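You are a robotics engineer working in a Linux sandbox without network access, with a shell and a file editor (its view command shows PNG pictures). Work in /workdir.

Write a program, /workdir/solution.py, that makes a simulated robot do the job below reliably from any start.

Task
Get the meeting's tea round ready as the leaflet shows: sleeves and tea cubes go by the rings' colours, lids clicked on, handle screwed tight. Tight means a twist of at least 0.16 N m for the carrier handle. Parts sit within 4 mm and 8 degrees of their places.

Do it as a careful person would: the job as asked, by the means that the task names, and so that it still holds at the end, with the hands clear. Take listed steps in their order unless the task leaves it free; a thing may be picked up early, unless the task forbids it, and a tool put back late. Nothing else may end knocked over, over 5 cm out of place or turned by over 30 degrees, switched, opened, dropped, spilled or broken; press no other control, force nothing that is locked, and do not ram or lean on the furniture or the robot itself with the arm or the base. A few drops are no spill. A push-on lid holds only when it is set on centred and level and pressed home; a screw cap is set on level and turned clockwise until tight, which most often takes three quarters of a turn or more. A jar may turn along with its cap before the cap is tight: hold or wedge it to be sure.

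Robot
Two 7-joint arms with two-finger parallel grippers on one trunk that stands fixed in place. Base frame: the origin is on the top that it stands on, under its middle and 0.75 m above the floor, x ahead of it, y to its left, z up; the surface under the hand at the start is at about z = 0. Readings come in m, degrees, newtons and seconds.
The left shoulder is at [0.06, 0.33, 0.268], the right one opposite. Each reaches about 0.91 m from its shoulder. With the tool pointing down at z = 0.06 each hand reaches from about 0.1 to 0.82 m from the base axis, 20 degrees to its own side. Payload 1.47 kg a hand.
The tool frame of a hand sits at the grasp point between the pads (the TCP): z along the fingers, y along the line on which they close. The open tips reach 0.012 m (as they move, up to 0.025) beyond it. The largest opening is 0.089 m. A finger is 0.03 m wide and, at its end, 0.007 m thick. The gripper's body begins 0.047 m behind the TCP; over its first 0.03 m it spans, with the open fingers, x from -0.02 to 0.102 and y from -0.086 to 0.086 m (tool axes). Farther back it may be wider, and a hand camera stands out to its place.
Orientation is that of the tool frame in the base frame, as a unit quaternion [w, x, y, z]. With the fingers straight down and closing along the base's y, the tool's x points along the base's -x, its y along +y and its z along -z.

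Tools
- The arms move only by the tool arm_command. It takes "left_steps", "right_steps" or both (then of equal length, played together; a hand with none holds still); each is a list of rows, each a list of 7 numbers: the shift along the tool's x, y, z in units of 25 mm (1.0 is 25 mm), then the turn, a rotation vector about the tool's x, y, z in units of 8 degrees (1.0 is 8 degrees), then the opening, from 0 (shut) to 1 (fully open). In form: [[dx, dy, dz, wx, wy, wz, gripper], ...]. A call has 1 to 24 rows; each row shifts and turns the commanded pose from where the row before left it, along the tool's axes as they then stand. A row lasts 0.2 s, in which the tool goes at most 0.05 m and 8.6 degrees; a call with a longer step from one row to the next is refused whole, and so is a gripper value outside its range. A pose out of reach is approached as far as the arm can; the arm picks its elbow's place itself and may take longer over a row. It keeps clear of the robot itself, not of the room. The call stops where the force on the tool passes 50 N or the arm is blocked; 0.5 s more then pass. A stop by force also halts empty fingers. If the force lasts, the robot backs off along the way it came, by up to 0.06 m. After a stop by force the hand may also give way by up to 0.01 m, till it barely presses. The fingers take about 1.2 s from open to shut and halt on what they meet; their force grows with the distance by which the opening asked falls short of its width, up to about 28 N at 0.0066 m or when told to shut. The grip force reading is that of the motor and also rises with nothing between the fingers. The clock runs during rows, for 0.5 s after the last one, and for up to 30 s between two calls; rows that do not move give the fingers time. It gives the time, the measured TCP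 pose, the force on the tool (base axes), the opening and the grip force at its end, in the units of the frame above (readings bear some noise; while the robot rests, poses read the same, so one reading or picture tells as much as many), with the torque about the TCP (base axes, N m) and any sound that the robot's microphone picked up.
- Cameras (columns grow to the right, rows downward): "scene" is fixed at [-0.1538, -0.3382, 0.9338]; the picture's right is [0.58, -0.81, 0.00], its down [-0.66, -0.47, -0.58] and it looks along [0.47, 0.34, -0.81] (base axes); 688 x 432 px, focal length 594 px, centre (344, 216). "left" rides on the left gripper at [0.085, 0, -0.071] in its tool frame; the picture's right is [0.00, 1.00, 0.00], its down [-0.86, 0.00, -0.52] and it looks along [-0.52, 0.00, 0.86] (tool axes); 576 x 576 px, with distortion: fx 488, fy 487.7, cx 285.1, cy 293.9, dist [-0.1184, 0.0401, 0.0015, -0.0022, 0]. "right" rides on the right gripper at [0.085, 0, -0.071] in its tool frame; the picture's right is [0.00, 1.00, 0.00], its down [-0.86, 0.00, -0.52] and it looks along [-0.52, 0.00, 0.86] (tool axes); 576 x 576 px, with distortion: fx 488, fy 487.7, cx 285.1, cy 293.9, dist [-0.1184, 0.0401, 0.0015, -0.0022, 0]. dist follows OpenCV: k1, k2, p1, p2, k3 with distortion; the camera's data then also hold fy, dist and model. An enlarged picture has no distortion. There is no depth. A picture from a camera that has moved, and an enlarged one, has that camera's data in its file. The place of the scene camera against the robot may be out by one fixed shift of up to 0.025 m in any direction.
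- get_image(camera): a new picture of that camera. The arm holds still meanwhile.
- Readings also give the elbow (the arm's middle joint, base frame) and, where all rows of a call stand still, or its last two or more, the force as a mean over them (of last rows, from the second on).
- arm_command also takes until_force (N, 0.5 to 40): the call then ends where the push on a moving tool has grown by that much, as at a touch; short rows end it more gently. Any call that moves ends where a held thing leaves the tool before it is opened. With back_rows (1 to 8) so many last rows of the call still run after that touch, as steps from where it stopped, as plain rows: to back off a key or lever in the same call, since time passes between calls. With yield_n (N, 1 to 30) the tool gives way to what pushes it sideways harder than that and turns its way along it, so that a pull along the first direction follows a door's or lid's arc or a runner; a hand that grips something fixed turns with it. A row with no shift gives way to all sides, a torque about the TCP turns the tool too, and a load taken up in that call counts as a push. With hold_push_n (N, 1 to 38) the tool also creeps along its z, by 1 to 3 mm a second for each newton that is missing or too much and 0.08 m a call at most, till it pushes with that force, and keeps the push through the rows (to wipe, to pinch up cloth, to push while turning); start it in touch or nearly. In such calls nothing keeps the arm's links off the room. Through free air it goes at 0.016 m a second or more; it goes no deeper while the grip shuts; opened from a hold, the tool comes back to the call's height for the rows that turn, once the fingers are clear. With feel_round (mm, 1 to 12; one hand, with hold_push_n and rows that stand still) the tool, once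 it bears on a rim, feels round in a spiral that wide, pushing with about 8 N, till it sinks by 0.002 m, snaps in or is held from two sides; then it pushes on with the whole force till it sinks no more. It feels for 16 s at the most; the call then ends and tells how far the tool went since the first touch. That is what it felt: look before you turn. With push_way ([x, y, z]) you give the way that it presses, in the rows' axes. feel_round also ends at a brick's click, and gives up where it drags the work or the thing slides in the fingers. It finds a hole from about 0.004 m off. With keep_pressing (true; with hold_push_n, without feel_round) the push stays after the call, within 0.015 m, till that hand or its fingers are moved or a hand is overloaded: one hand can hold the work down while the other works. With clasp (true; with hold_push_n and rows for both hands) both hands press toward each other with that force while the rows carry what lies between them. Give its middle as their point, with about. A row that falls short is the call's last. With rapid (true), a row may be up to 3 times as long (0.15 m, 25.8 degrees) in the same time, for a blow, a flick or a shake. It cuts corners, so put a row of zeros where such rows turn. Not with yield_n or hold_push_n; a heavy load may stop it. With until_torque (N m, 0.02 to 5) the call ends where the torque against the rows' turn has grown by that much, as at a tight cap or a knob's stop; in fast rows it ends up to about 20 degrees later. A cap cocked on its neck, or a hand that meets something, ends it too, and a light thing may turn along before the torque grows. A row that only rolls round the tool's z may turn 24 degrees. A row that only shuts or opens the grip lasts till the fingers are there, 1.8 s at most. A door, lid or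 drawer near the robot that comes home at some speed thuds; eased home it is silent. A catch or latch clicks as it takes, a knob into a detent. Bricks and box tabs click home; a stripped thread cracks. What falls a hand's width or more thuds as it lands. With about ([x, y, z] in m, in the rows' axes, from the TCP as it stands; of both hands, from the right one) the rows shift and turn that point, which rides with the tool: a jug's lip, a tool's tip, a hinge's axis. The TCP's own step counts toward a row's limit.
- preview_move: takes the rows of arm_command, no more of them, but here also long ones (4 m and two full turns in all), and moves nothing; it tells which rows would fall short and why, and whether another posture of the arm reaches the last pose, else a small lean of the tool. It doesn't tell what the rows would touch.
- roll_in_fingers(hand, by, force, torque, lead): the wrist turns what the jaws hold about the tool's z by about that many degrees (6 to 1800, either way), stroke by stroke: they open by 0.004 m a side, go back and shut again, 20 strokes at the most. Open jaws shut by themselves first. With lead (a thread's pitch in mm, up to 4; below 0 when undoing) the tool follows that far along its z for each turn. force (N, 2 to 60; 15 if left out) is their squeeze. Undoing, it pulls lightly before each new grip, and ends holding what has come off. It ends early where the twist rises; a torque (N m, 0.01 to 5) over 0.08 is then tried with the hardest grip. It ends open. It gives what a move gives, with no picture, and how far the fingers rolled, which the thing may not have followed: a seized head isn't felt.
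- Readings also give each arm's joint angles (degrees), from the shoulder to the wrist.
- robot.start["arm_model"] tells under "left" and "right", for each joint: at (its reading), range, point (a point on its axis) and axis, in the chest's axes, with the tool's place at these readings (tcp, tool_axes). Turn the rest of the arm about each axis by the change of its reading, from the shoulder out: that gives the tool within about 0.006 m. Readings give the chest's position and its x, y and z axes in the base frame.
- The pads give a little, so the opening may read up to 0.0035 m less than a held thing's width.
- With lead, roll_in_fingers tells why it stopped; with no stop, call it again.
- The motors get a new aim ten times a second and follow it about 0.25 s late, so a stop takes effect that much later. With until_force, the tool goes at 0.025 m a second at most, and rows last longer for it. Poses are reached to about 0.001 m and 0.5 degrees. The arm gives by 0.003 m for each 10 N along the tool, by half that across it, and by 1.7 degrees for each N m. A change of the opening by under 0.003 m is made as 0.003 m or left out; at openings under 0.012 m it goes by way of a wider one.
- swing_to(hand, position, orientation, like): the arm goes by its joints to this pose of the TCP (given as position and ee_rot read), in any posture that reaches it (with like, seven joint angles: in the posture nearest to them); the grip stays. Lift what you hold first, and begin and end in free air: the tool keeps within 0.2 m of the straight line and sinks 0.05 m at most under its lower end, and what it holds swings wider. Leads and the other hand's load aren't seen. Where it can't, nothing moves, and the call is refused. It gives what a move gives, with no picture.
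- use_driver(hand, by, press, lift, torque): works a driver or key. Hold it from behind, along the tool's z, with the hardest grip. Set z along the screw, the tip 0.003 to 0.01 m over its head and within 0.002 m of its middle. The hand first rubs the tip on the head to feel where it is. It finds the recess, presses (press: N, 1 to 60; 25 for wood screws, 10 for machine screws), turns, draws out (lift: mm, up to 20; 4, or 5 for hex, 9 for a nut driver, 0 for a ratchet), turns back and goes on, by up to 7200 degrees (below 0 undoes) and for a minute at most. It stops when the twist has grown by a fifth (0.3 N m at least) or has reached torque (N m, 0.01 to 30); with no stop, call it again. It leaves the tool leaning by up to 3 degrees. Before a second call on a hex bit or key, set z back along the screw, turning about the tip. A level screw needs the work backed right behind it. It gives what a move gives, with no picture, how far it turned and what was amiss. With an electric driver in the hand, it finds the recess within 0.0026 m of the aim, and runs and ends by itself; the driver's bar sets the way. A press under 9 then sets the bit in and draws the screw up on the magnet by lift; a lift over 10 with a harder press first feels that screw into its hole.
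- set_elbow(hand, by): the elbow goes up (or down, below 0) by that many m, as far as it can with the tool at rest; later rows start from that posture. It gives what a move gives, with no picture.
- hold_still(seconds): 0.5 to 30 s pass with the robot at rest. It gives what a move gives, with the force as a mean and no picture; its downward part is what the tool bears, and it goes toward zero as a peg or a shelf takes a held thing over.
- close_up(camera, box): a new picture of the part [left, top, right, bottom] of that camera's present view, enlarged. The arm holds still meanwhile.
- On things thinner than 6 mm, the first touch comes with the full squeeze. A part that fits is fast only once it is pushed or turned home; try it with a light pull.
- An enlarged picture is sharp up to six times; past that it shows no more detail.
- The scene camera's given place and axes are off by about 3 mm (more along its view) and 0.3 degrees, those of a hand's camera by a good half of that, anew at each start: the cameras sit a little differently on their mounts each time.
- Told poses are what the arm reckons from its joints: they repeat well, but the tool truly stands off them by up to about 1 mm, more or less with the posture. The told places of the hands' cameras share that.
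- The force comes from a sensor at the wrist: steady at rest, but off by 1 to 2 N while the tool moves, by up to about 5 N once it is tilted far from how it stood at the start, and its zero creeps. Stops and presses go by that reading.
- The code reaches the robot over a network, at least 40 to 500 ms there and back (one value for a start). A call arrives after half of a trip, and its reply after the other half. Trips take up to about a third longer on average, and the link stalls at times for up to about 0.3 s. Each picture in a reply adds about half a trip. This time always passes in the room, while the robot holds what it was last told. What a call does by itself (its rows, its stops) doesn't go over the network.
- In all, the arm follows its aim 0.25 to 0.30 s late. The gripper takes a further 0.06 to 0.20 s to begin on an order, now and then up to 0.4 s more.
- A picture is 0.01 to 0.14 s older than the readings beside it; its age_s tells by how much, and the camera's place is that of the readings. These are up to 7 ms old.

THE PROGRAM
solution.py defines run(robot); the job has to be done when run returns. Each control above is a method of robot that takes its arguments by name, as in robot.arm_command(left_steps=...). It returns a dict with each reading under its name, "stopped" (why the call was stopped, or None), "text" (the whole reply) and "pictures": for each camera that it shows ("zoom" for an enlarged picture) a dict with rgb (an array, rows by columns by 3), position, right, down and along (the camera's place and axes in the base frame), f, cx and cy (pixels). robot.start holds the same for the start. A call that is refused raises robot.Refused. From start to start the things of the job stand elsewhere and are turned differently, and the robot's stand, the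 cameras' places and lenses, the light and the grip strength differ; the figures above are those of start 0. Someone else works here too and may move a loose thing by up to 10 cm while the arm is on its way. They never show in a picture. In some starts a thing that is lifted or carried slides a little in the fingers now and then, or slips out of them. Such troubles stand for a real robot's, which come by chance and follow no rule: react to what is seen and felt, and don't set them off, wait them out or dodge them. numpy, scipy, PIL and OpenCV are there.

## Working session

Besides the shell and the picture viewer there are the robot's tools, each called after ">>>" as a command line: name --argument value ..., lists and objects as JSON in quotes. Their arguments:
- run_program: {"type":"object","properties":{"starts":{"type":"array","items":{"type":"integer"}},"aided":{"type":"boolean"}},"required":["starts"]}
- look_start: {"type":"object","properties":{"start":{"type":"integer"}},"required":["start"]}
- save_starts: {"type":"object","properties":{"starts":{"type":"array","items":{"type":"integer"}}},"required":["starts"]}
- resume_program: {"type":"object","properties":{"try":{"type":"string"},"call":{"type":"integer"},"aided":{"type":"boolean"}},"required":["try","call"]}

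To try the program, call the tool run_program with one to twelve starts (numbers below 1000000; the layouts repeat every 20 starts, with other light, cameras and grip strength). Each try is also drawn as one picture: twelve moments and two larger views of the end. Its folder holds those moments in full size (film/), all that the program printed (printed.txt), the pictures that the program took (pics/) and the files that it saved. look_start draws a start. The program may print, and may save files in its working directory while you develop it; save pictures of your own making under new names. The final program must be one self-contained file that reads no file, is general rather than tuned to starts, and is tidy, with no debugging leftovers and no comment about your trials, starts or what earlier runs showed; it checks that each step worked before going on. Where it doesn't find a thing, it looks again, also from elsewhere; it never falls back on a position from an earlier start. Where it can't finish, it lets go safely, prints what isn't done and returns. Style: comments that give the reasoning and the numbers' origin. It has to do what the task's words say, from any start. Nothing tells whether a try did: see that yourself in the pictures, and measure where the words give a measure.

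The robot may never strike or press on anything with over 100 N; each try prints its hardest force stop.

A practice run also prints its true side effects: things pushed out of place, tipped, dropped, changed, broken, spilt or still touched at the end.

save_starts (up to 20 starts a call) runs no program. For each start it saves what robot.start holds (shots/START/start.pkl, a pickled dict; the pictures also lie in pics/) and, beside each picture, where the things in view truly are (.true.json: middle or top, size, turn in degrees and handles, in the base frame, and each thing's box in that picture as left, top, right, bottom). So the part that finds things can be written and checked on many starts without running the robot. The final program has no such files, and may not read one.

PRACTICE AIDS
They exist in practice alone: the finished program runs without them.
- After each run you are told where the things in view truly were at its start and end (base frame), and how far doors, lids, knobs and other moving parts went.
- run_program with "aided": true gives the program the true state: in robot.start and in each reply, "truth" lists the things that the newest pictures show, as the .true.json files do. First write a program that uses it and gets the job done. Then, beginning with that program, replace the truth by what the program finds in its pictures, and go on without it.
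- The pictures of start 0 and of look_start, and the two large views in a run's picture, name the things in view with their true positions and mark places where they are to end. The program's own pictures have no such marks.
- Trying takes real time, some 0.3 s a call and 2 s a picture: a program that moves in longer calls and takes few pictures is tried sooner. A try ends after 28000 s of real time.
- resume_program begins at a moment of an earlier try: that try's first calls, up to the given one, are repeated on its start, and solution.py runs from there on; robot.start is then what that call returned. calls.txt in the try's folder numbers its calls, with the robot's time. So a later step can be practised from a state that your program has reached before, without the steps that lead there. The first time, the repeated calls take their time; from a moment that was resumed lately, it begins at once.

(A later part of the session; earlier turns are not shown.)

```bash
cd /workdir; cat src/h_job.py
```

```text
# -------------------------------------------------------------------------------------- the job

# In the leaflet's order, in mm: how high each kind's origin ends over the carrier's face, how far
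# it sinks to get there from where it is clear of what takes it, and from how near it counts as
# having gone in. A centred lid stops 1 mm short of home, one that is off by 2 mm bears on the rim
# 3 mm higher. The handle slips 12 mm over the stud before its thread starts.
SEATS = {"sleeve": (-6, 6, 2.5), "cup": (-22, 44, 2.5), "cube": (-5, 55, 0), "lid": (33.5, 4.5, 2.2),
         "card": (0, 12, 2.5), "handle": (0, 16.5, 8)}
RIM = CARRIER_TOP + 38 * MM     # of a cup in its well
# The most that the fingers may be pitched against a thing's axis when it is put into its place.
STEEPEST = {"sleeve": 30, "cup": 30, "cube": 30, "lid": 0, "card": 0, "handle": 0}
TIGHT = 0.24    # N m: half as much again as asked for, as the wrist's sensor is off by up to 0.04


def turns_alike(kind):
    """The turns about its own axis that leave a thing as the leaflet shows it."""
    return {"cube": (0, 90, 180, 270), "card": (0, 180), "lid": (0,)}.get(kind, range(0, 360, 15))


def place_of(kind, well=None):
    """A thing's pose in the carrier's frame. The lids' sip marks point to the card's side."""
    spot = CARRIER.SLOT * (1, 1, 0) if kind == "card" else np.zeros(3) if well is None else well
    return pose(spot + SEATS[kind][0] * MM * Z, turn(Z, 180 * (kind == "lid")))


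class Job:
    def __init__(self, robot):
        self.bench = Bench(robot)
        self.rings = None

    def run(self):
        self.rings = self.rings or dict(zip(self.bench.survey(), CARRIER.WELLS))
        for kind in SEATS:
            self.step([thing for thing in self.bench.things if thing.kind == kind])

    def step(self, things):
        """Put all these things into their places, those by the hand that is at work first."""
        bench = self.bench
        while True:
            left = [t for t in things if t.place is None]
            if not left:
                return
            thing = min(left, key=lambda t: (t.failures, t.lost or min(
                (length(t.middle - hand.base) for hand in bench.working), default=0)))
            if thing.failures >= 5:
                raise Unfinished(f"the {thing.name} could not be put into its place")
            # A thing whose place isn't known might be run into, so it is sought at once.
            for other in bench.things:
                if other.lost and (other is thing or not other.missed):
                    other.missed = not bench.find(other)
            if thing.lost:
                raise Unfinished(f"the {thing.name} was not found")
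            try:
                done = self.bring(thing, self.place_for(thing, things))
            except Slipped:
                hand, = bench.working
                thing.T, thing.lost, bench.held, done = pose(hand.T[:3, 3] * (1, 1, 0)), True, None, False
                hand.set_opening(FULL_OPENING / 2)
            thing.failures += not done

    def place_for(self, thing, alike):
        """Sleeves and cubes go by their colour; a cup or a lid takes the nearest free well."""
        if thing.kind in ("card", "handle"):
            return place_of(thing.kind)
        wells = [well for colour, well in self.rings.items() if thing.colour in (colour, None)
                 and not any(t.place is not None and length((t.place[:3, 3] - well)[:2]) < 0.01 for t in alike)]
        return place_of(thing.kind, min(wells, key=lambda well: length(apply(self.bench.carrier, well) - thing.middle)))

    def bring(self, thing, place):
        """One try at putting the thing into its place; whether it is seen to sit there."""
        bench = self.bench
        receivers = [t for t in bench.things if t.place is not None and length((t.place - place)[:2, 3]) < 0.01]

        def plan():
            # A cube is let go with its middle 7 mm under the rim.
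            raised = shifted(bench.carrier @ place, 36 * MM * Z * (thing.kind == "cube"))
            goals = [raised @ pose(R=turn(Z, a)) for a in turns_alike(thing.kind)]
            # What can't go straight to its place is first stood up on the mat, and what lies too
            # hemmed in for that is first laid down in the open.
            return (choose(bench, thing, goals, STEEPEST[thing.kind], receivers)
                    or choose(bench, thing, self.free_spots(thing, 0), 60)
                    or tilt(thing.T) > 45 and choose(bench, thing, self.free_spots(thing, tilt(thing.T)), 105) or None)

        for _ in range(3):
            chosen = self.take(thing, plan)
            if chosen is None:
                return False
            if length(apply(inverse(bench.carrier), chosen.goal[:3, 3])[:2]) < 0.11:
                return self.put(thing, chosen, place, receivers)
            if not self.set_down(thing, chosen):
                return False
        return False

    def free_spots(self, thing, lean):
        """Poses on the mat with room all round, in which the thing leans by so much. One that lies
        has its top toward the robot, from where a hand is best placed to stand it up."""
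        cloud = self.bench.cloud(thing)[:, :2]
        spots = sorted(apply(self.bench.home, MAT_SPOTS), key=lambda p: length(p - thing.middle))
        spots = [p for p in spots if np.linalg.norm(cloud - p[:2], axis=1).min() > 0.03 + thing.shape.size / 2][:6]
        if lean == 0:
            turns = [turn(Z, a) for a in range(0, 360, 20)]
        else:
            turns = [turn(Z, a - heading(thing.T[:3, 2])) @ thing.T[:3, :3] for a in range(120, 241, 20)]
        poses = [pose(p - R @ thing.shape.middle, R) for p in spots for R in turns]
        return [shifted(T, (MAT_TOP - lowest(thing.shape, T)) * Z) for T in poses]

    # Taking

    def hover(self, thing, plan):
        """Plan, and bring the open hand over the thing."""
        chosen = plan()
        if chosen is not None:
            chosen.hand.asked = chosen.opening
            self.bench.travel(chosen.hand, thing.T @ chosen.hold @ pose(-HOVER * Z))
        return chosen

    def take(self, thing, plan):
        """Look at the thing from close by, go down round it, look again and grip. Gives the plan
        that was followed, or None with the hand empty and clear."""
        bench = self.bench
        chosen = self.hover(thing, plan)
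        if chosen is None:
            return None
        view, planned = chosen.hand.look(), thing.T
        bench.review(view, thing)
        if not bench.inspect(view, thing, nearby(thing)):
            return None
        if thing.kind == "lid":
            self.find_mark(chosen.hand, thing, view)
        change = inverse(planned) @ thing.T
        if length(change[:3, 3]) > 3 * MM or np.degrees(length(rotvec(change[:3, :3]))) > 3:
            chosen = self.hover(thing, plan)
            if chosen is None:
                return None

        hand, grasp, planned = chosen.hand, thing.T @ chosen.hold, thing.middle
        thing.tries.append(grasp)
        hand.move(grasp, until_force=3)
        there = length((hand.T - grasp)[:3, 3]) < 4 * MM and bench.inspect(hand.look(), thing, [thing.T], 3 * MM)
        if there and length(thing.middle - planned) < 4 * MM:
            hand.set_opening(chosen.grip.squeeze, gripping=True)
            # The opening may read 3.5 mm under a held thing's width, and a wall's bend adds to it.
            if max(chosen.grip.width - 5 * MM, hand.asked + 1.5 * MM) < hand.opening < chosen.grip.width + 5 * MM:
                chosen.hold = centred(thing, inverse(hand.T) @ thing.T, chosen)
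                bench.held = thing
                return chosen
        self.let_go(hand, chosen.opening)
        return None

    def find_mark(self, hand, lid, view):
        """Turn the lid's pose to its sip mark. A look from a little aside moves the highlights."""
        over = hand.T
        for aside in (35 * Y, -35 * Y, -35 * X, None):
            marked = turned_to_mark(view, lid.T)
            if marked is not None or aside is None:
                lid.T = lid.T if marked is None else marked
                break
            self.bench.travel(hand, over @ pose(aside * MM))
            view = hand.look()
            lid.T = best_pose([view], lid, [lid.T], self.bench.occluders(lid))[1]
        if length(hand.T[:3, 3] - over[:3, 3]) > 5 * MM:
            self.bench.travel(hand, over)

    def let_go(self, hand, opening, back=HOVER):
        hand.set_opening(opening)
        self.bench.held = None
        hand.move(hand.T @ pose(-back * Z))

    # Carrying

    def carry(self, thing, plan, goal):
        """Carry the thing to the pose `goal` and look at how it sits in the fingers now. Gives that picture."""
        hand = plan.hand
        self.bench.travel(hand, goal @ plan.hold, apply(inverse(plan.hold), thing.shape.skin))
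        return self.look_at_load(thing, plan)

    def look_at_load(self, thing, plan):
        hand = plan.hand
        view = hand.look()
        expected = hand.T @ inverse(plan.hold)
        # Between flat pads a thing can slide, and swing about the closing line; a round one can
        # also rock a little.
        rock = 0.2 if thing.kind in ("cube", "card") else 3
        give = (5, 1.5 if plan.grip.wall else 0.5, 5, rock, 12, 3 if plan.grip.wall else 0.2)
        pivot = apply(hand.T, (tip_reach(hand.opening) - 5 * MM) * Z)
        fits = []
        for swing, slide in itertools.product((0, -12, 12), (0, 3, 6, 10)):
            start = shifted(turned(expected, turn(hand.T[:3, 1], swing), pivot), -slide * MM * Z)
            T = fit([view], thing.shape, start, give, 4 * MM, colour=thing.tint, axes=hand.T[:3, :3])
            fits.append((support([view], thing.shape, T, colour=thing.tint)[0] - 0.01 * (len(fits) > 0), T))
            if fits[-1][0] > 0.95:
                break
        score, thing.T = max(fits, key=lambda f: f[0])
        if score < GONE:
            thing.T = expected
        marked = turned_to_mark(view, thing.T) if thing.kind == "lid" else None
        if marked is not None and angle_between(marked[:3, 0], thing.T[:3, 0]) < 40:
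            thing.T = marked
        plan.hold = inverse(thing.T) @ hand.T
        return view

    def set_down(self, thing, plan):
        """Set the thing down on the mat, to be taken anew; whether it stays as it was left."""
        hand = plan.hand
        self.carry(thing, plan, shifted(plan.goal, 15 * MM * Z))
        T = turned(thing.T, turn_onto(thing.T[:3, 2], plan.goal[:3, 2]), thing.middle)
        T = shifted(T, (MAT_TOP - lowest(thing.shape, T)) * Z)
        hand.settle(shifted(T, 10 * MM * Z) @ plan.hold)
        hand.move(shifted(T, -3 * MM * Z) @ plan.hold, 0.002, until_force=2.5)
        thing.T = hand.T @ inverse(plan.hold)
        self.let_go(hand, plan.opening)
        return self.bench.inspect(hand.look(), thing, nearby(thing)) and abs(tilt(thing.T) - tilt(T)) < 15

    # Putting

    def aim(self, thing, plan, place, view, receivers):
        """Where the thing is to end, from a picture that shows both it and the carrier."""
        bench = self.bench
        bench.follow_carrier(view, thing)
        goal = bench.carrier @ place
        for cup in receivers:
            if cup.kind == "cup":
                others = bench.occluders(cup) + [(thing.shape, thing.T)]
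                cup.T = fit([view], CUP, cup.T, (0.7, 0.7, 0.3, 0.3, 0.3, 1), 2 * MM, others)
                goal[:2, 3] = apply(cup.T, CUP.height * Z)[:2]
        # Of the turns that count as the same, the one nearest to how the thing is held.
        now = heading(levelled(thing.T, thing.middle)[:3, 0]) - heading(goal[:3, 0])
        exact = {"cube": 90, "card": 180, "lid": 360}.get(thing.kind)
        return goal @ pose(R=turn(Z, now - wrap(now, exact) if exact else now))

    def put(self, thing, plan, place, receivers):
        bench, hand = self.bench, plan.hand
        clear = (SEATS[thing.kind][1] + 10) * MM * Z
        view = self.carry(thing, plan, shifted(pose((bench.carrier @ place)[:3, 3], plan.goal[:3, :3]), clear))
        for tries_left in (2, 1, 0):
            goal = self.aim(thing, plan, place, view, receivers)
            hand.settle(shifted(goal, clear) @ plan.hold)
            entered = self.enter(thing, plan, goal, feel=not tries_left)
            if entered or not tries_left:
                break
            hand.move(shifted(goal, clear) @ plan.hold)
            view = self.look_at_load(thing, plan)
        fast = {"lid": self.click_on, "handle": self.screw_on}.get(thing.kind, lambda hand: True)
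        fitted = entered and fast(hand)
        left_at, thing.T = hand.T @ inverse(plan.hold), goal
        self.let_go(hand, plan.grip.width + (3 if thing.kind == "cube" else 12) * MM, 80 * MM)
        if thing.kind == "cube":
            seen = self.square_up(hand, thing, bench.carrier @ place)
        else:
            view = hand.look()
            bench.follow_carrier(view, thing)
            seen = bench.inspect(view, thing, [goal, left_at], 3 * MM)
        if seen and fitted and misplaced(thing, bench.carrier @ place) < 0.8:
            thing.place = place
        return thing.place is not None

    def enter(self, thing, plan, goal, feel):
        """Lower the thing into its place; whether it went in. Feeling round for the way in comes
        last, as it may drag a cup or the carrier along."""
        hand = plan.hand
        if thing.kind == "cube":
            return self.lower_cube(plan, goal)
        if thing.kind == "cup":
            hand.move(shifted(goal, 12 * MM * Z) @ plan.hold, until_force=2)
        # At 10 mm a second till it bears. Soft things aren't pushed past their goal.
        hand.move(shifted(goal, (-1 if plan.grip.wall else -2) * MM * Z) @ plan.hold, 0.002, until_force=2.5)

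        def went_in():
            return (hand.T @ inverse(plan.hold) - goal)[2, 3] < SEATS[thing.kind][2] * MM

        if not went_in() and not plan.grip.wall:
            hand.press(8, feel_round=3) if feel else hand.press(5)
        if thing.kind == "lid" and went_in() and not feel:
            # Once it is clicked on, a lid that has slid round in the fingers can't be set right.
            self.look_at_load(thing, plan)
            return angle_between(thing.T[:3, 0], goal[:3, 0]) < 5
        return went_in()

    def lower_cube(self, plan, goal):
        """The fingers' backing strips don't fit into a cup, so the tips go in by 5 mm only."""
        T = goal @ plan.hold
        dip = 5 * MM if angle_between(T[:3, 2], -Z) < 6 else 2 * MM
        tips = apply(T, corners(gripper_boxes(plan.grip.width)[:2]))[:, 2].min()
        plan.hand.move(shifted(T, (RIM - dip - tips) * Z), 0.003, until_force=2)
        return True

    def square_up(self, hand, cube, goal):
        """A cube hops by a few millimetres as it lands. Shut fingers do fit into the cup: pressed
        on the cube's top they drag it to its goal. Gives whether the cube is in the cup."""
        hand.asked = 0
        for tries_left in (3, 2, 1, 0):
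            R = pointing(heading(hand.T[:3, 0]))
            # The camera looks nearly straight into the cup from here.
            hand.move(pose(goal[:3, 3] + 0.11 * Z - 0.045 * R[:, 0], R))
            starts = [turned(cube.T, turn(Z, a), cube.middle) for a in (0, -22, 22, 45)]
            if not self.bench.inspect(hand.look(), cube, starts):
                return False
            if misplaced(cube, goal) < 0.45 or not tries_left:
                return True
            offset = (goal[:3, 3] - cube.middle) * (1, 1, 0)
            twist = turn(Z, wrap(heading(goal[:3, 0]) - heading(cube.T[:3, 0]), 90))
            touch = pose(goal[:3, 3] - 0.7 * offset + (CUBE.high[2] + tip_reach(0)) * Z, R)
            hand.settle(shifted(touch, 45 * MM * Z))
            hand.move(shifted(touch, 5 * MM * Z), until_force=2)
            hand.move(shifted(touch, -2 * MM * Z), 0.002, until_force=1.5)
            dragged = shifted(turned(hand.T, twist, cube.middle), offset)
            hand.command(3 * [hand.T] + hand.way(hand.T, dragged, 0.001)[:18] + 2 * [dragged], hold_push_n=3)
            hand.move(shifted(hand.T, 50 * MM * Z))
            cube.T = goal

    def click_on(self, hand):
        """Lids click at 10 to 26 N."""
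        hand.heard = ""
        for force in (12, 18, 25, 32, 38):
            if "snap" not in hand.heard:
                hand.press(force)
        return "snap" in hand.heard

    def screw_on(self, hand):
        """Three turns make the handle tight. A stop within the first two is not that."""
        helper, = set(self.bench.hands) - {hand}
        self.hold_carrier(helper)
        rolled = 0
        for _ in range(4):
            reply = hand.note(hand.robot.roll_in_fingers(hand=hand.side, by=1440, force=25, torque=TIGHT, lead=1.25))
            rolled += reply["fingers rolled"]
            if "torque" in hand.stop:
                break
        helper.move(helper.T @ pose(-0.12 * Z))
        self.bench.use(hand)
        return "torque" in hand.stop and rolled > 720

    def hold_carrier(self, hand):
        """The loose carrier would turn along with the handle, so shut fingers bear on its face
        between two cups. They lean well out, clear of the camera that swings round the handle."""
        self.bench.working.add(hand)
        tips = pose((0, hand.sign * 0.08, 0), turn(X, -hand.sign * 35) @ pointing(0))
        touch = self.bench.carrier @ tips @ pose(-tip_reach(0) * Z)
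        hand.asked = 0
        if hand.move(touch @ pose(-0.12 * Z)) and hand.move(touch @ pose(-15 * MM * Z)):
            hand.move(touch, 0.002, until_force=2.5)
            hand.press(10, keep_pressing=True, push_way=(-hand.T[2, :3]).tolist())


def centred(thing, in_tool, plan):
    """The tool's pose in the thing's frame once the pads have closed on it and centred it."""
    met = apply(in_tool, plan.grip.height * Z)
    if thing.kind in ("cube", "card"):
        face = max((side * axis for axis in in_tool[:3, :3].T for side in (-1, 1)), key=lambda axis: axis[1])
        in_tool = turned(in_tool, turn_onto(face, Y), met)
    return inverse(shifted(in_tool, (apply(inverse(plan.hold), plan.grip.height * Z) - met) * Y))


def misplaced(thing, goal):
    """How far the thing is from its goal, as a share of the 4 mm and 8 degrees allowed."""
    off = inverse(goal) @ thing.T
    twist = wrap(heading(off[:3, 0]), 90) if thing.kind in ("cube", "card") else 0
    return max(length(apply(off, thing.shape.middle) - thing.shape.middle) / (4 * MM), np.hypot(tilt(off), twist) / 8)


def run(robot):
    job = Job(robot)
    try:
        job.run()
    except Unfinished as reason:
        print(f"Not finished: {reason}.")
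    job.bench.use(None)
```

```bash
cd /workdir; cat dev/trace.py dev/st.py dev/lk.py dev/sum.py dev/ed.py dev/f8.py; ls runs | tail -30; df -h /workdir | tail -1; free -m; nproc
```

```text
# ---- dev tracing (not part of the solution)
import time as _time, pickle as _pickle, functools as _ft, os as _os, json as _json
_S={'truth':None,'clock':0,'t0':_time.time(),'pic':0,'call':0,'prev':0}
def mm(v): return np.round(np.asarray(v)*1000,1).tolist()
def P(*a):
    with open('trace.txt','a') as f: print(f"{_S['clock']:4.0f}",*a,file=f)
_NAME={'sleeve':'sleeve','cup':'small tea cup','cube':'cube','lid':'lid','card':'card','handle':'handle'}
def _tr(thing,T=None):
    T=thing.T if T is None else T
    if T is None: return ''
    m=apply(T,thing.shape.middle); s=f"@{np.round(m*1000).astype(int).tolist()} t{tilt(T):.0f}"
    c=[(length(np.array(u['centre'])-m),u) for u in _S['truth'] or [] if _NAME[thing.kind] in u['name'] and (thing.colour not in RING_COLOURS or thing.colour in u['name'])]
    if c:
        d,u=min(c,key=lambda a:a[0])
        if d<.04 or thing.kind not in('lid',):
            s+=f" err{mm(m-np.array(u['centre']))} tt{u['tilt']}"
            if thing.kind in('cube','card','lid'): s+=f" yaw{wrap(heading(T[:3,0])-u['yaw']+90,{'cube':90,'card':180,'lid':360}[thing.kind]):.0f}"
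    return s.replace(', ',',')
class _Robot:
    def __init__(s,r,n=0): s._r=r; s.start=r.start; s.Refused=r.Refused; s.n=n
    def __getattr__(s,name):
        f=getattr(s._r,name)
        def g(**k):
            s.n+=1
            try: r=f(**k)
            except s._r.Refused as e: P('REFUSED',name,str(e)[:150]); raise
            _S['clock']=r.get('clock',_S['clock']); _S['call']=s.n
            if name=='get_image': _S['truth']=r.get('truth'); _S['pic']=s.n
            if name=='preview_move' and 'every row' not in r['text']: _S['prev']+=1; _S['why']=r['text'].split(': ')[-1][:40]
            h=k.get('hand') or ('left' if 'left_steps' in k else 'right')
            st=(r.get('stopped') or '').split(';')[0].split('): ')[-1]
            if name=='roll_in_fingers' or r.get('heard') or 'feel_round' in k or 'hold_push_n' in k or (st and 'as was asked' not in st):
                P(f"   #{s.n} {name.replace('arm_command','')}",*[f'{a}={b}' for a,b in k.items() if 'steps' not in a and a not in('hand','push_way')],'|',st[:70],*[f'{a}={b}' for a,b in r.items() if a in('heard','fingers rolled','strokes') or 'went since' in a],mm(r[h+'_position']),'w',mm(r[h+'_width']),'F',r[h+'_force'],'M',r[h+'_moment'][2])
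            return r
        return g
def _wrap(owner,name,after,before=None):
    f=getattr(owner,name) if owner else globals()[name]
    @_ft.wraps(f)
    def g(*a,**k):
        if before: before(*a,**k)
        t=_time.process_time(); r=f(*a,**k); _S['cpu']=_time.process_time()-t; after(r,*a,**k); return r
    setattr(owner,name,g) if owner else globals().__setitem__(name,g)
def _bp(r,views,thing,*a,**k):
    if _S.pop('insp',None): P(f"  inspect#{_S['pic']}",thing.name,f"{r[0]:.2f}",_tr(thing,r[1]),'' if r[0]>=SEEN else 'LOST')
def _sup(r,*a,**k): _S['sups']=(_S.get('sups',[])+[round(float(r[0]),2)])[-6:]
_wrap(None,'best_pose',_bp); _wrap(None,'support',_sup)
_wrap(Bench,'inspect',lambda *a,**k:None,lambda *a,**k:_S.__setitem__('insp',1))
def _search(r,b,views,*a,**k):
    new=[t for t in _S['lost'] if not t.lost]
    P(f"search#{_S['pic']} cpu{_S['cpu']:.0f} found",[t.name+_tr(t) for t in new] if len(new)<6 else len(new),'missing',[t.name for t in b.things if t.lost])
_wrap(Bench,'search',_search,lambda b,*a,**k:_S.__setitem__('lost',[x for x in b.things if x.lost]))
def _rev(r,b,*a):
    for t in b.things:
        if t.lost and t not in _S['was']: P(f"  review#{_S['pic']} LOST",t.name,_tr(t))
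_wrap(Bench,'review',_rev,lambda b,*a:_S.__setitem__('was',[x for x in b.things if x.lost]))
def _ch(r,b,t,goals,*a,**k):
    x=f"refused{_S['prev']} ({_S['why']})" if _S['prev'] else ''; _S['prev']=0
    if r is None: P('plan',t.name,'NONE',f"cpu{_S['cpu']:.1f}",x); return
    G=t.T@r.hold; Rr=r.goal@r.hold
    P('plan',t.name,r.hand.side,f"lean{angle_between(G[:3,2],-Z):.0f}/{angle_between(Rr[:3,2],-Z):.0f} roll{r.hand.roll(G):.0f}/{r.hand.roll(Rr):.0f} open{r.opening*1000:.0f} goal{np.round(r.goal[:2,3]*1000).astype(int).tolist()} cpu{_S['cpu']:.1f}",x)
_wrap(None,'choose',_ch)
_wrap(Job,'look_at_load',lambda r,j,t,p:P(f"  load#{_S['pic']}",t.name,max(_S['sups']),_tr(t),'w',mm(p.hand.opening),'moved',mm(inverse(p.hold)[:3,3]-_S['h0'])),lambda j,t,p:(_S.__setitem__('h0',inverse(p.hold)[:3,3]),_S.__setitem__('sups',[])))
_wrap(Job,'aim',lambda r,j,t,*a:P('  aim',mm(r[:2,3]),'carrier',mm(j.bench.carrier[:2,3]),f"{heading(j.bench.carrier[:3,0]):.1f}",_S['sups'][-1]))
_wrap(Job,'enter',lambda r,j,t,p,goal,**k:t.kind=='cube' or P('  enter',r,mm((p.hand.T@inverse(p.hold)-goal)[2,3]),'at',mm((p.hand.T@inverse(p.hold))[:2,3]),'F',p.hand.force.tolist(),'stop' if p.hand.stop else ''))
_wrap(Job,'put',lambda r,j,t,p,place,*a:P('  =>',t.name,'OK' if r else 'FAILED',f"{misplaced(t,j.bench.carrier@place):.2f}"))
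_wrap(Job,'take',lambda r,j,t,*a:None if r else P('  take FAILED',t.name))
_wrap(Bench,'calibrate',lambda r,b,h:P('calib',h.side,mm(h.mount[:3,3]),mm(b.carrier[:3,3])))
def _look(v,h,*a,**k):
    with open('looks.pkl','ab') as f: _pickle.dump(dict(call=_S['pic'],side=h.side,T=h.T,opening=h.opening,mount=h.mount,gains=h.gains,truth=_S['truth']),f)
_wrap(Hand,'look',_look)
_G=globals()
class _Pk(_pickle.Pickler):
    def persistent_id(s,o):
        if isinstance(o,_Robot): return 'robot'
        if isinstance(o,type) and _G.get(o.__name__) is o: return o.__name__
        if isinstance(o,(Round,Block,Carrier)):
            for k,v in _G.items():
                if v is o: return k
class _Un(_pickle.Unpickler):
    def persistent_load(s,k): return _S['robot'] if k=='robot' else _G[k]
def _save(j,t,*a):
    _os.makedirs('states',exist_ok=True)
    with open(f"states/{_S['call']}.pkl",'wb') as f: _Pk(f).dump(j)
    P('take',t.name,'call',_S['call'],f"real{_time.time()-_S['t0']:.0f}")
_wrap(Job,'take',lambda *a:None,_save)
_run=run
def run(robot):
    try:
        if 'arm_model' in robot.start and robot.start.get('clock',0)<1: _run(_Robot(robot))
        else:
            path=open('/workdir/dev/resume.txt').read().strip(); n=int(_os.path.basename(path)[:-4])
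            _S['robot']=_Robot(robot,n); _S['call']=n
            job=_Un(open(path,'rb')).load(); Job.__init__=lambda s,r:s.__dict__.update(job.__dict__)
            for t in job.bench.things:
                for k,v in vars(Thing(t.kind,t.colour)).items(): t.__dict__.setdefault(k,v)
                t.failures=0
            _run(_S['robot'])
    except Exception:
        import traceback; P(traceback.format_exc()); raise
    finally:
        import resource
        P(f"END real{_time.time()-_S['t0']:.0f} cpu{_time.process_time():.0f} mem{resource.getrusage(resource.RUSAGE_SELF).ru_maxrss//1024}")
exec(open('/workdir/dev/lk.py').read())
class _Un(pickle.Unpickler):
    def persistent_load(s,k): return None if k=='robot' else globals()[k]
def state(run,call):
    j=_Un(open(glob.glob(f'/workdir/runs/{run}')[0]+f'/states/{call}.pkl','rb')).load()
    for t in j.bench.things:
        for k,v in vars(Thing(t.kind,t.colour)).items(): t.__dict__.setdefault(k,v)
    return j
Hand.can_follow=lambda s,g:True
Bench.use=lambda s,h:None
def top(bench,extra=(),centre=(.3,.05),half=.2,px=800):
    im=np.full((px,px,3),255,np.uint8)
    def put(P,c):
        for p in P: cv2.circle(im,(int(px/2-(p[1]-centre[1])/half*px/2),int(px/2-(p[0]-centre[0])/half*px/2)),1,c,-1)
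    put(bench.cloud(),(90,90,90))
    for P,c in extra: put(P,c)
    return im
# helpers to load the looks of a traced run
exec(open('/workdir/dev/v.py').read())
from pics import pic_of
import re,os
def looks(run):
    run=glob.glob(f'/workdir/runs/{run}')[0]; out={}
    with open(run+'/looks.pkl','rb') as f:
        while True:
            try: d=pickle.load(f)
            except EOFError: break
            out[d['call']]=d
    return out
def get_view(run,call,L=None):
    d=(L or looks(run))[call]
    return View(load(pic_of(run,call)),d['T'],d['opening'],d['mount'],d['gains']),d['truth']
def lines(run,pat):
    return [l for l in open(glob.glob(f'/workdir/runs/{run}')[0]+'/trace.txt') if re.search(pat,l)]
def at(l): return np.array(json.loads(re.search(r'@(\[.*?\])',l).group(1)))/1000
def call_of(l): return int(re.search(r'#(\d+)',l).group(1))
def draw_match(v,shape,T,others=(),colour=None,scale=2,half=.05,g=1.3):
    im=cv2.resize(gam(v.raw,g),None,fx=scale,fy=scale,interpolation=cv2.INTER_CUBIC)
    slack=max(1.2,.5*MM/v.pixel_size(T[:3,3])); m=match_edges(v,shape,T,2*slack,others,colour)
    ok=m[3]*(np.abs(misses(v,T,m))<slack)
    for u,o,c in zip((v.project(apply(T,m[0]))+.5)*scale-.5,ok,m[3]):
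        cv2.circle(im,(int(u[0]*16),int(u[1]*16)),20,(0,255,0) if o>.5 else (255,0,0) if c<.5 else (0,0,255),-1,cv2.LINE_AA,4)
    c=apply(T,shape.middle); r=half/v.pixel_size(c)*scale
    return cv2.resize(cv2.getRectSubPix(im,(int(2*r),int(2*r)),tuple(map(float,v.project(c)*scale))),(600,600),interpolation=cv2.INTER_AREA)
def grid(ims,cols):
    ims=list(ims)
    while len(ims)%cols: ims.append(ims[0]*0)
    Image.fromarray(np.vstack([np.hstack(ims[i:i+cols]) for i in range(0,len(ims),cols)])).save('/workdir/dev/v.png')
# short account of traced runs: only what is out of the ordinary
import sys,glob,re
for run in sorted(sum((glob.glob(f'/workdir/runs/{a}*') for a in sys.argv[1:]),[])):
    print('==',run.split('/')[-1], open(run+'/printed.txt').read().strip()[:200])
    L=open(run+'/trace.txt').read().split('\n'); ok=0; worst=0
    for i,l in enumerate(L):
        m=re.search(r'=> .* OK ([\d.]+)',l)
        if m:
            ok+=1; worst=max(worst,float(m[1]))
            if float(m[1])>.6: print(l[:150])
            continue
        odd=any(k in l for k in ('FAILED','LOST','thud','left the tool','REFUSED','enter False','Traceback','Error','END','feel_round','refused','crack','blocked','force on')) or ('search#' in l and 'found 18 missing []' not in l) or ('NONE' in l and 'handle' not in l)
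        e=re.search(r'err\[(.*?)\] tt(\d+)',l); t=re.search(r' t(\d+) err',l)
        if e and ('inspect' in l or 'load' in l):
            v=[abs(float(x)) for x in e[1].split(',')]
            odd|=max(v[:2])>2.2 or v[2]>3 or (abs(int(t[1])-int(e[2]))>4 and 'cube' not in l)
        s=re.search(r'(inspect|load)#\d+ [a-z ]+ ([\d.]+) @',l)
        if s and float(s[2])<.6 and not('load' in l and 'handle' in l): odd=True
        mv=re.search(r'moved \[(.*?)\]',l)
        if mv and 'cup' not in l and max(abs(float(x)) for x in mv[1].split(','))>2: odd=True
        if odd: print(l[:170])
    print('   placed',ok,'worst',worst)
def sub(path, old, new, count=1):
    path='/workdir/'+path
    s=open(path).read()
    assert old in s, (path, old[:80])
    open(path,'w').write(s.replace(old,new,count))
def between(path, a, b, new):
    """replace from the start of a up to (not including) b"""
    path='/workdir/'+path
    s=open(path).read(); i=s.index(a); j=len(s) if b is None else s.index(b,i+1)
    open(path,'w').write(s[:i]+new+s[j:])
exec(open('/workdir/dev/st.py').read())
n=max(int(f[:-4]) for f in os.listdir('/workdir/runs/020_start36/states'))
j=state('020_start36',n); b=j.bench; h=[t for t in b.things if t.kind=='handle'][0]
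print(n,h.T)
L=looks('020_start36'); ims=[]
for c,d in L.items():
    if c<60:
        v,_=get_view('020_start36',c,L)
        if v.sees(h.middle[None])[0]: ims.append(cv2.resize(draw(v,[(HANDLE,h.T),TRUNK[0],TRUNK[1]],2,1.4,crop=(h.middle,.16)),(800,800)))
grid(ims[:2],2)
cloud=b.cloud(h)
for grip,hold,cost in holds(h,105):
    T=h.T@hold
    if angle_between(T[:3,2],-Z)>50 or abs((cost-.5*SHAFT_GRIPS.index(grip))*30-round(angle_between(hold[:3,2],-Z)))>1: continue
    r=[f"{strain(k,T):.1f}/{k.roll(T):.0f}" for k in b.hands]
    print(f"h{grip.height*1000:.0f} lean{angle_between(T[:3,2],-Z):.0f}",np.round(T[:3,2],1),'cam',np.round(T[:3,0],1),r,f"room{gap(swept(grip.width+8*MM),apply(inverse(T),cloud))*1000:.1f}",[arm_is_clear(k,T,cloud) for k in b.hands])
012_start20
012_start40
012_start6
012_start80
013_start0
013_start16
013_start6
013_start7
014_start240
014_start260
014_start280
014_start300
014_start320
014_start340
015_start0
015_start1
015_start4
015_start7
016_start0
017_start0
018_start0
019_start0
020_start22
020_start23
020_start26
020_start29
020_start30
020_start35
020_start36
020_start39
/dev/vda        252G  3.2G   78G   4% /
               total        used        free      shared  buff/cache   available
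Mem:            3984         375        3503          13         337        3609
Swap:              0           0           0
2
```

```bash
cd /workdir; python3 dev/sum.py 020 | cut -c1-190
```

```text
== 020_start22 
 222   load#135 blue sleeve 0.98 @[335,0,61] t0 err[0.6,-2.3,0.7] tt0 w 5.3 moved [1.2, 1.1, -0.2]
 257   load#157 cup 0.52 @[335,94,99] t3 err[2.0,-2.4,1.8] tt3 w 7.1 moved [1.2, 4.5, -1.7]
 359   load#228 cup 0.48 @[432,0,98] t3 err[0.7,0.0,0.5] tt3 w 7.1 moved [0.4, 3.8, -1.3]
 698   inspect#466 card 1.00 @[222,98,28] t0 err[0.1,-2.3,-2.9] tt0 yaw0 
 703   inspect#469 card 0.80 @[222,97,29] t0 err[0.4,-2.7,-2.0] tt0 yaw0 
 719   enter False 5.6 at [282.2, 49.2] F [0.1, -2.3, 0.1] 
 734   => card OK 0.78
 774 plan handle left lean29/60 roll-118/-21 open32 goal[410, -280] cpu1.3 refused3 (the arm would meet the other arm; short )
 961 END real3330 cpu83 mem230
   placed 18 worst 0.78
== 020_start23 
 116   inspect#62 yellow sleeve 0.12 @[316,-156,20] t0 err[40.7,58.3,-2.0] tt0 LOST
 116 search#62 cpu0 found [] missing ['yellow sleeve']
 119   take FAILED yellow sleeve
 127 search#69 cpu0 found ['yellow sleeve@[275,-213,24] t0 err[0.3,1.0,2.0] tt0'] missing []
 289   enter False 10.4 at [334.6, 47.3] F [0.3, 1.5, 0.5] stop
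 345 plan cup right lean7/7 roll65/20 open21 goal[334, -48] cpu0.8 refused1 (joint 1 at its end (1 is at the shoulder)
 365   load#231 cup 0.57 @[337,-46,98] t3 err[1.0,0.7,-0.6] tt2 w 6.8 moved [1.2, 2.8, -0.3]
 396   load#254 cup 0.51 @[434,-48,98] t4 err[1.3,0.8,-0.5] tt4 w 7.3 moved [2.1, 4.6, -0.9]
 483 plan yellow cube right lean0/0 roll28/36 open38 goal[334, 48] cpu0.2 refused2 (the arm would meet the robot's body; sho)
1034 END real3498 cpu86 mem240
   placed 18 worst 0.46
== 020_start26 
 261 plan cup left lean7/7 roll77/28 open21 goal[284, 48] cpu0.9 refused1 (the arm would meet the robot's body; sho)
 361   inspect#195 cup 0.58 @[202,-332,38] t0 err[0.3,0.0,0.4] tt0 
 370   load#201 cup 0.57 @[285,-48,99] t3 err[0.3,0.7,2.2] tt3 w 6.8 moved [0.0, 3.8, -1.7]
 383   enter False 3.1 at [283.7, -47.7] F [0.5, 1.0, -0.3] stop
 386   load#210 cup 0.56 @[284,-49,97] t1 err[1.1,0.8,2.5] tt1 w 6.8 moved [0.3, 1.5, -0.2]
 393   enter False 2.5 at [284.1, -47.5] F [-0.2, 0.4, 0.1] stop
 396   load#216 cup 0.59 @[284,-49,98] t0 err[0.7,1.1,1.9] tt1 w 6.8 moved [0.0, 0.4, 0.2]
 434   load#239 cup 0.58 @[382,-50,99] t4 err[0.0,0.8,0.1] tt4 w 6.5 moved [0.8, 4.5, -1.8]
 460 plan green cube right lean12/12 roll-64/-49 open32 goal[380, 48] cpu0.4 refused6 (the arm would meet the other arm; short )
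 532   take FAILED blue cube
 532 plan red cube right lean12/12 roll84/49 open38 goal[380, -48] cpu0.2 refused1 (the arm would meet the robot's body; sho)
 582 plan yellow cube left lean12/12 roll-9/-38 open38 goal[284, 47] cpu0.2 refused1 (the arm would meet the other arm; short )
 635   take FAILED blue cube
1054   => handle OK 0.74
1060 END real3179 cpu76 mem232
   placed 18 worst 0.74
== 020_start29 Not finished: the handle could not be put into its place.
 337   load#199 cup 0.58 @[428,3,98] t2 err[-0.5,0.7,0.3] tt2 w 7.3 moved [1.2, -2.1, -0.0]
 374   load#222 cup 0.53 @[332,4,99] t3 err[-0.7,0.7,1.6] tt3 w 7.3 moved [0.3, -3.0, -0.6]
 395 plan green cube left lean15/20 roll-59/-58 open38 goal[429, 98] cpu0.2 refused1 (the arm would meet the robot's body; sho)
 766   enter False 9.5 at [281.2, 50.5] F [-1.0, -4.0, 5.9] 
 779   enter False 9.2 at [281.1, 50.2] F [-0.8, -4.1, 6.0] 
 792 plan handle right lean37/52 roll73/43 open32 goal[412, -210] cpu2.0 refused1 (the arm would meet the robot's body; sho)
 966   => handle FAILED 0.88
1024   => handle FAILED 0.36
1081   => handle FAILED 0.48
1140   => handle FAILED 0.76
1197   => handle FAILED 0.69
1202 END real4656 cpu75 mem228
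   placed 17 worst 0.52
== 020_start30 
 239   inspect#150 cup 0.57 @[178,436,35] t16 err[0.6,1.5,0.1] tt16 
 275   load#177 cup 0.61 @[433,194,98] t5 err[2.3,0.8,-0.2] tt4 w 7.0 moved [1.8, 2.9, -0.8]
 304   load#200 cup 0.57 @[336,99,99] t4 err[1.4,-0.5,0.1] tt3 w 6.3 moved [2.0, 2.5, -0.8]
 333   load#223 cup 0.56 @[432,99,98] t4 err[1.6,0.0,0.5] tt4 w 7.0 moved [1.2, 2.8, -1.0]
 686   enter False 8.4 at [282.2, 150.0] F [-1.1, -2.2, 4.1] 
 713    #513  | the held thing left the tool [224.9, 94.6, 231.7] w 0.0 F [0.1, -0.2, 0.4] M 0.02
 725 search#520 cpu2 found ['handle@[227,94,71] t0'] missing []
 862 END real3341 cpu82 mem236
   placed 18 worst 0.34
== 020_start35 
 279   inspect#150 cup 0.57 @[271,360,38] t0 err[-0.4,0.3,-0.0] tt0 
 798   inspect#460 card 1.00 @[172,147,27] t0 err[0.0,-3.5,-4.1] tt0 yaw0 
 825   enter False 8.3 at [232.2, 99.3] F [-1.3, -2.8, 5.1] 
 834   enter False 8.5 at [232.4, 99.5] F [-1.1, -2.4, 5.1] 
 850    #492  hold_push_n=8 feel_round=3 | it sank and bears again, or is held from two sides the right tool went since the first touch=[-0.0009, -0.0009, -0.0092] [231.8
 854 plan handle NONE cpu0.7 refused2 (the arm would meet the other arm; short )
 861   inspect#503 handle 0.50 @[164,47,9] t96 LOST
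 861 search#503 cpu1 found ['handle@[170,53,20] t90'] missing []
 861   take FAILED handle
 895   inspect#525 handle 0.52 @[227,-161,35] t101 
 906 plan handle right lean49/52 roll-105/-22 open32 goal[293, -229] cpu2.3 refused2 (joint 2, 4 at its end (1 is at the shoul)
 914   inspect#535 handle 0.50 @[227,-162,32] t99 LOST
 914 search#535 cpu0 found ['handle@[227,-162,23] t89'] missing []
 914   take FAILED handle
1102 END real3451 cpu76 mem245
   placed 18 worst 0.53
== 020_start36 Not finished: the handle could not be put into its place.
 231   inspect#152 cup 0.56 @[181,-202,36] t22 err[-0.5,-0.5,-0.3] tt22 
 238   load#158 cup 0.55 @[333,-98,100] t0 err[-0.0,0.9,2.0] tt1 w 8.1 moved [-0.2, -0.5, -1.9]
 306   enter False 14.8 at [333.4, -1.0] F [0.1, 0.1, -0.2] stop
 314   enter False 2.7 at [333.9, -2.4] F [0.2, -0.1, 0.0] stop
 316   load#219 cup 0.55 @[332,-3,96] t1 err[-1.0,0.5,-0.3] tt1 w 6.5 moved [-0.9, -0.0, 2.3]
 352   load#244 cup 0.56 @[428,-4,99] t4 err[-0.5,-0.5,-0.2] tt4 w 6.8 moved [0.2, 3.8, -0.8]
 694   inspect#499 card 0.94 @[222,3,28] t0 err[-0.4,2.9,-2.5] tt0 yaw-0 
 700   load#505 card 1.0 @[280,-52,83] t0 err[-0.5,0.9,-1.4] tt0 yaw0 w 3.9 moved [2.3, 0.4, -1.5]
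 707   enter False 9.0 at [280.2, -50.5] F [-1.7, 3.4, 6.1] 
 721   take FAILED handle
 721   take FAILED handle
 721   take FAILED handle
 721   take FAILED handle
 721   take FAILED handle
 728 END real1291 cpu64 mem228
   placed 17 worst 0.4
== 020_start39 Traceback (most recent call last):
  File "<frozen runpy>", line 203, in _run_module_as_main
  File "<frozen runpy>", line 88, in _run_code
    
 254   load#159 cup 0.55 @[332,97,100] t4 err[0.0,-0.4,0.5] tt3 w 6.4 moved [0.1, 4.5, -1.5]
 285   load#182 cup 0.58 @[429,96,98] t3 err[0.0,-0.1,-0.3] tt3 w 7.1 moved [0.4, 4.2, -1.1]
 315   load#203 cup 0.56 @[336,3,99] t3 err[-0.3,0.2,0.3] tt3 w 6.9 moved [0.6, -3.7, -0.8]
 354   load#228 cup 0.53 @[428,4,99] t4 err[-0.4,0.3,-0.4] tt4 w 6.9 moved [0.8, -3.7, -0.5]
 378   inspect#245 green cube 0.00 @[253,-156,20] t0 err[-48.0,-41.0,-0.5] tt0 yaw1 LOST
 378 search#245 cpu1 found ['green cube@[301,-115,20] t0 err[-0.5,0.2,-0.1] tt0 yaw1'] missing []
 382   take FAILED green cube
 462 plan yellow cube left lean30/30 roll22/40 open38 goal[333, 98] cpu0.3 refused3 (the arm would meet the other arm; short )
 759   enter False 9.3 at [282.0, 49.9] F [-2.0, -3.1, 5.6] 
 804 plan handle right lean44/45 roll-91/-22 open32 goal[339, -211] cpu1.9 refused1 (the arm would meet the robot's body; sho)
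 871 REFUSED roll_in_fingers the controller broke the call off; the robot may have moved
 871 Traceback (most recent call last):
 871 END real3140 cpu81 mem234
   placed 17 worst 0.35
```

```bash
cd /workdir; cat runs/020_start22/trace.txt | cut -c1-170 | awk 'NR<22 || NR>100'
```

```text
  21 calib left [-1.7, -3.5, 1.8] [382.3, 49.0, 36.0]
  60 calib right [-0.7, -0.2, 2.4] [381.8, 49.6, 36.0]
  78 search#55 cpu37 found 18 missing []
  78 take yellow sleeve call 55 real196
  78 plan yellow sleeve right lean7/7 roll25/20 open20 goal[334, 98] cpu3.1 
 112   inspect#59 yellow sleeve 0.99 @[357,-111,22] t0 err[-0.1,-0.6,-0.4] tt0 
 117   inspect#62 yellow sleeve 0.99 @[357,-111,22] t0 err[0.1,-0.8,-0.3] tt0 
 124   load#68 yellow sleeve 1.0 @[333,95,60] t0 err[0.1,-0.6,-0.4] tt1 w 6.4 moved [-1.3, -0.4, -0.1]
 124   aim [333.8, 97.6] carrier [381.8, 49.5] -0.1 0.95
 132   enter True -0.2 at [333.6, 97.0] F [-0.2, 0.1, 0.2] 
 136   inspect#77 yellow sleeve 0.98 @[334,98,44] t0 err[0.1,-0.8,-0.3] tt0 
 136   => yellow sleeve OK 0.18
 136 take red sleeve call 77 real262
 136 plan red sleeve right lean7/7 roll9/-3 open20 goal[430, 1] cpu2.9 
 143   inspect#81 red sleeve 1.00 @[452,-111,22] t0 err[-0.1,-0.8,-0.5] tt0 
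 148   inspect#84 red sleeve 0.99 @[452,-111,22] t0 err[-0.1,-1.0,-0.5] tt0 
 156   load#90 red sleeve 1.0 @[429,1,60] t0 err[-0.1,-1.3,-0.7] tt1 w 6.4 moved [-1.3, 0.1, 0.2]
 156   aim [429.9, 1.2] carrier [381.9, 49.3] -0.1 1.0
 160   enter True -0.7 at [430.0, 1.2] F [0.0, 0.1, 0.8] stop
 164   inspect#96 red sleeve 0.97 @[430,2,44] t0 err[-0.1,-0.2,-0.4] tt0 
 164   => red sleeve OK 0.13
 481   inspect#315 red cube 0.97 @[429,0,31] t0 err[-0.7,-0.7,-0.0] tt0 yaw-0 
 481   => red cube OK 0.34
 481 take yellow cube call 315 real795
 486 plan yellow cube left lean12/12 roll-23/-49 open38 goal[334, 97] cpu0.1 
 491   inspect#321 yellow cube 0.99 @[194,250,20] t0 err[0.5,-2.0,0.1] tt0 yaw-1 
 491 plan yellow cube left lean12/12 roll-23/-49 open38 goal[334, 97] cpu0.1 
 498   inspect#326 yellow cube 0.97 @[195,250,20] t0 err[0.7,-2.2,0.0] tt0 yaw-1 
 508   load#332 yellow cube 0.99 @[334,98,96] t0 err[0.1,-1.8,0.2] tt1 yaw-0 w 23.9 moved [-0.3, 0.4, -0.0]
 508   aim [333.6, 96.0] carrier [382.0, 48.2] -0.1 1.0
 520   inspect#342 yellow cube 1.00 @[333,97,31] t0 err[0.4,-1.3,0.4] tt0 yaw-1 
 520   => yellow cube OK 0.21
 520 take lid call 342 real853
 520 plan lid left lean0/0 roll51/-61 open66 goal[334, 96] cpu0.1 
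 528   inspect#347 lid 0.92 @[327,456,15] t13 err[1.5,-0.5,-0.9] tt12 yaw161 
 528 plan lid left lean13/0 roll-10/35 open66 goal[334, 96] cpu0.1 
 536   inspect#352 lid 0.93 @[327,456,16] t12 err[1.7,-0.3,-0.1] tt12 yaw-0 
 544   load#358 lid 0.78 @[335,96,93] t0 err[1.6,-1.7,1.1] tt0 yaw-1 w 52.4 moved [0.5, 0.9, -0.1]
 544   aim [334.8, 96.9] carrier [382.7, 48.1] -0.4 0.99
 554   load#365 lid 0.97 @[335,97,79] t0 err[2.1,-1.0,0.3] tt0 yaw1 w 52.4 moved [0.1, -0.1, 0.1]
 554   enter True 1.3 at [335.0, 97.0] F [-0.3, -0.5, 0.7] 
 556    #366  hold_push_n=12 |  [335.4, 96.8, 99.9] w 52.4 F [-1.5, 0.6, 11.3] M -0.01
 558    #367  hold_push_n=18 |  heard=snap [336.0, 96.5, 98.5] w 52.4 F [-5.7, 3.5, 21.6] M 0.0
 562   inspect#371 lid 0.91 @[336,96,78] t0 err[1.8,-1.7,-0.3] tt0 yaw-0 
 562   => lid OK 0.20
 562 take lid call 371 real944
 562 plan lid left lean0/0 roll60/-68 open66 goal[431, 96] cpu0.1 
 570   inspect#376 lid 0.96 @[447,461,14] t11 err[1.3,0.1,-0.5] tt11 yaw-163 
 570 plan lid left lean11/0 roll-19/47 open66 goal[431, 96] cpu0.1 
 578   inspect#381 lid 0.93 @[448,461,15] t11 err[1.8,-0.4,-0.0] tt11 yaw1 
 587   load#387 lid 0.95 @[431,96,92] t0 err[1.9,-1.1,0.0] tt0 yaw-1 w 52.4 moved [-0.1, 0.7, -0.2]
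 587   aim [432.0, 97.0] carrier [383.1, 49.1] -0.3 0.86
 596   load#394 lid 0.95 @[433,97,79] t0 err[1.5,-0.2,-0.3] tt0 yaw-2 w 52.4 moved [-0.1, 0.0, 0.2]
 596   enter True 0.7 at [432.5, 96.8] F [-0.3, -0.5, 0.8] 
 598    #395  hold_push_n=12 |  heard=snap [431.5, 97.4, 99.0] w 52.4 F [-3.8, 2.7, 13.2] M -0.01
 602   inspect#399 lid 0.91 @[432,96,78] t0 err[1.0,-0.6,-0.0] tt0 yaw-2 
 602   => lid OK 0.30
 602 take lid call 399 real1016
 608 plan lid right lean0/0 roll-64/92 open66 goal[334, 1] cpu0.2 
 612   inspect#405 lid 0.93 @[340,-193,16] t0 
 617 plan lid right lean0/0 roll-5/-26 open66 goal[334, 1] cpu0.1 
 625   inspect#414 lid 0.89 @[340,-193,16] t0 
 633   load#420 lid 0.72 @[334,1,93] t0 w 52.0 moved [-0.0, 0.5, 0.1]
 633   aim [334.5, 1.5] carrier [382.0, 49.7] -0.0 0.97
 643   load#427 lid 0.93 @[335,1,79] t0 w 52.0 moved [-0.1, -0.1, 0.0]
 643   enter True 0.7 at [335.0, 1.3] F [0.4, -0.1, 0.5] 
 645    #428  hold_push_n=12 |  heard=snap [336.1, 3.3, 98.8] w 52.0 F [-2.1, -2.3, 11.1] M 0.01
 651   inspect#432 lid 0.94 @[334,2,77] t0 
 651   => lid OK 0.20
 651 take lid call 432 real1097
 651 plan lid right lean0/0 roll-56/83 open66 goal[430, 2] cpu0.1 
 657   inspect#437 lid 0.97 @[494,-335,14] t10 err[-0.1,-0.1,-0.5] tt10 yaw-94 
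 657 plan lid right lean10/0 roll-39/4 open66 goal[430, 2] cpu0.1 
 664   inspect#442 lid 0.91 @[494,-336,14] t10 err[0.2,-0.6,-0.1] tt10 yaw-0 
 673   load#448 lid 0.91 @[429,2,93] t0 err[-0.6,-0.4,-0.0] tt0 yaw-0 w 52.0 moved [-0.6, 0.2, -0.0]
 673   aim [429.9, 0.8] carrier [381.9, 49.6] -0.1 0.95
 683   load#455 lid 0.72 @[430,1,79] t0 err[0.1,0.3,-0.4] tt0 yaw1 w 52.0 moved [0.1, 0.1, -0.1]
 683   enter True 0.6 at [430.1, 1.3] F [0.3, 0.2, 0.6] 
 686    #456  hold_push_n=12 |  [431.5, 3.0, 98.9] w 52.0 F [-0.6, -0.6, 11.3] M 0.01
 688    #457  hold_push_n=18 |  [431.5, 3.4, 98.7] w 52.0 F [-2.8, -3.2, 18.2] M 0.0
 690    #458  hold_push_n=25 |  heard=snap [431.4, 3.4, 97.5] w 52.0 F [-4.1, -4.6, 24.2] M 0.01
 694   inspect#462 lid 0.95 @[431,2,77] t0 err[-0.0,-0.8,-0.8] tt0 yaw0 
 694   => lid OK 0.34
 694 take card call 462 real1214
 694 plan card right lean0/0 roll21/30 open18 goal[282, 50] cpu0.0 
 698   inspect#466 card 1.00 @[222,98,28] t0 err[0.1,-2.3,-2.9] tt0 yaw0 
 703   inspect#469 card 0.80 @[222,97,29] t0 err[0.4,-2.7,-2.0] tt0 yaw0 
 710   load#475 card 1.0 @[283,52,82] t1 err[0.2,-0.4,-0.9] tt0 yaw-0 w 3.9 moved [1.3, 0.2, -1.0]
 710   aim [282.2, 49.7] carrier [382.2, 49.6] -0.0 1.0
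 719    #481  hold_push_n=5 |  [282.0, 47.3, 92.4] w 3.9 F [0.1, -2.3, 0.1] M 0.01
 719   enter False 5.6 at [282.2, 49.2] F [0.1, -2.3, 0.1] 
 722   load#484 card 1.0 @[282,50,81] t2 err[-0.3,-0.9,-0.8] tt1 yaw0 w 3.9 moved [0.7, -0.2, -0.3]
 722   aim [281.9, 49.9] carrier [381.9, 49.8] -0.0 0.98
 730   enter True -0.5 at [282.4, 49.9] F [0.3, 0.1, -0.1] stop
 734   inspect#493 card 1.00 @[282,52,61] t0 err[0.2,0.9,2.2] tt0 yaw-0 
 734   => card OK 0.78
 734 take handle call 493 real1291
 734 plan handle NONE cpu0.0 
 734 plan handle NONE cpu0.6 
 734 plan handle right lean3/3 roll-39/-23 open32 goal[403, -210] cpu0.2 
 740   inspect#498 handle 0.85 @[183,-24,19] t93 
 740 plan handle NONE cpu0.0 
 740 plan handle NONE cpu0.7 
 740 plan handle right lean3/3 roll-40/-23 open32 goal[403, -210] cpu0.1 
 747   inspect#503 handle 0.92 @[183,-23,19] t93 
 754   load#509 handle 0.55 @[339,-209,42] t93 w 17.3 moved [0.4, 0.5, -0.3]
 766   inspect#518 handle 0.93 @[340,-209,24] t89 
 766 take handle call 518 real1337
 766 plan handle NONE cpu0.0 
 774 plan handle left lean29/60 roll-118/-21 open32 goal[410, -280] cpu1.3 refused3 (the arm would meet the other arm; short )
 786   inspect#529 handle 0.96 @[339,-209,23] t89 
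 791   inspect#532 handle 0.96 @[338,-209,23] t89 
 800   load#538 handle 0.95 @[408,-280,85] t1 w 17.7 moved [-0.9, 0.2, 0.1]
 809   inspect#544 handle 0.92 @[408,-280,72] t0 
 809 take handle call 544 real1396
 816 plan handle right lean0/0 roll-36/-14 open46 goal[382, 50] cpu0.1 
 821   inspect#550 handle 0.88 @[408,-279,71] t0 
 826   inspect#553 handle 0.86 @[408,-280,71] t0 
 837   load#559 handle 0.98 @[382,50,127] t0 w 31.3 moved [-0.8, 0.5, -0.5]
 837   aim [381.9, 49.7] carrier [381.9, 49.7] -0.1 0.83
 846   enter True 3.8 at [382.0, 49.8] F [1.0, 0.6, -2.6] stop
 855    #568  hold_push_n=10 keep_pressing=True |  [382.6, 146.1, 59.0] w 0.0 F [-3.7, 0.5, 8.9] M 0.02
 923    #569 roll_in_fingers by=1440 force=25 torque=0.24 lead=1.25 |  fingers rolled=1030.0 strokes=7 [382.2, 49.8, 163.8] w 47.1 F [0.7, 0.5, -0.7] M 0.01
 947    #570 roll_in_fingers by=1440 force=25 torque=0.24 lead=1.25 | the twist at the wrist rose to the torque asked for fingers rolled=30.0 strokes=2 [382.5, 49.4, 164.
 956   inspect#577 handle 0.93 @[382,49,100] t0 
 956   => handle OK 0.14
 961 END real3330 cpu83 mem230
```

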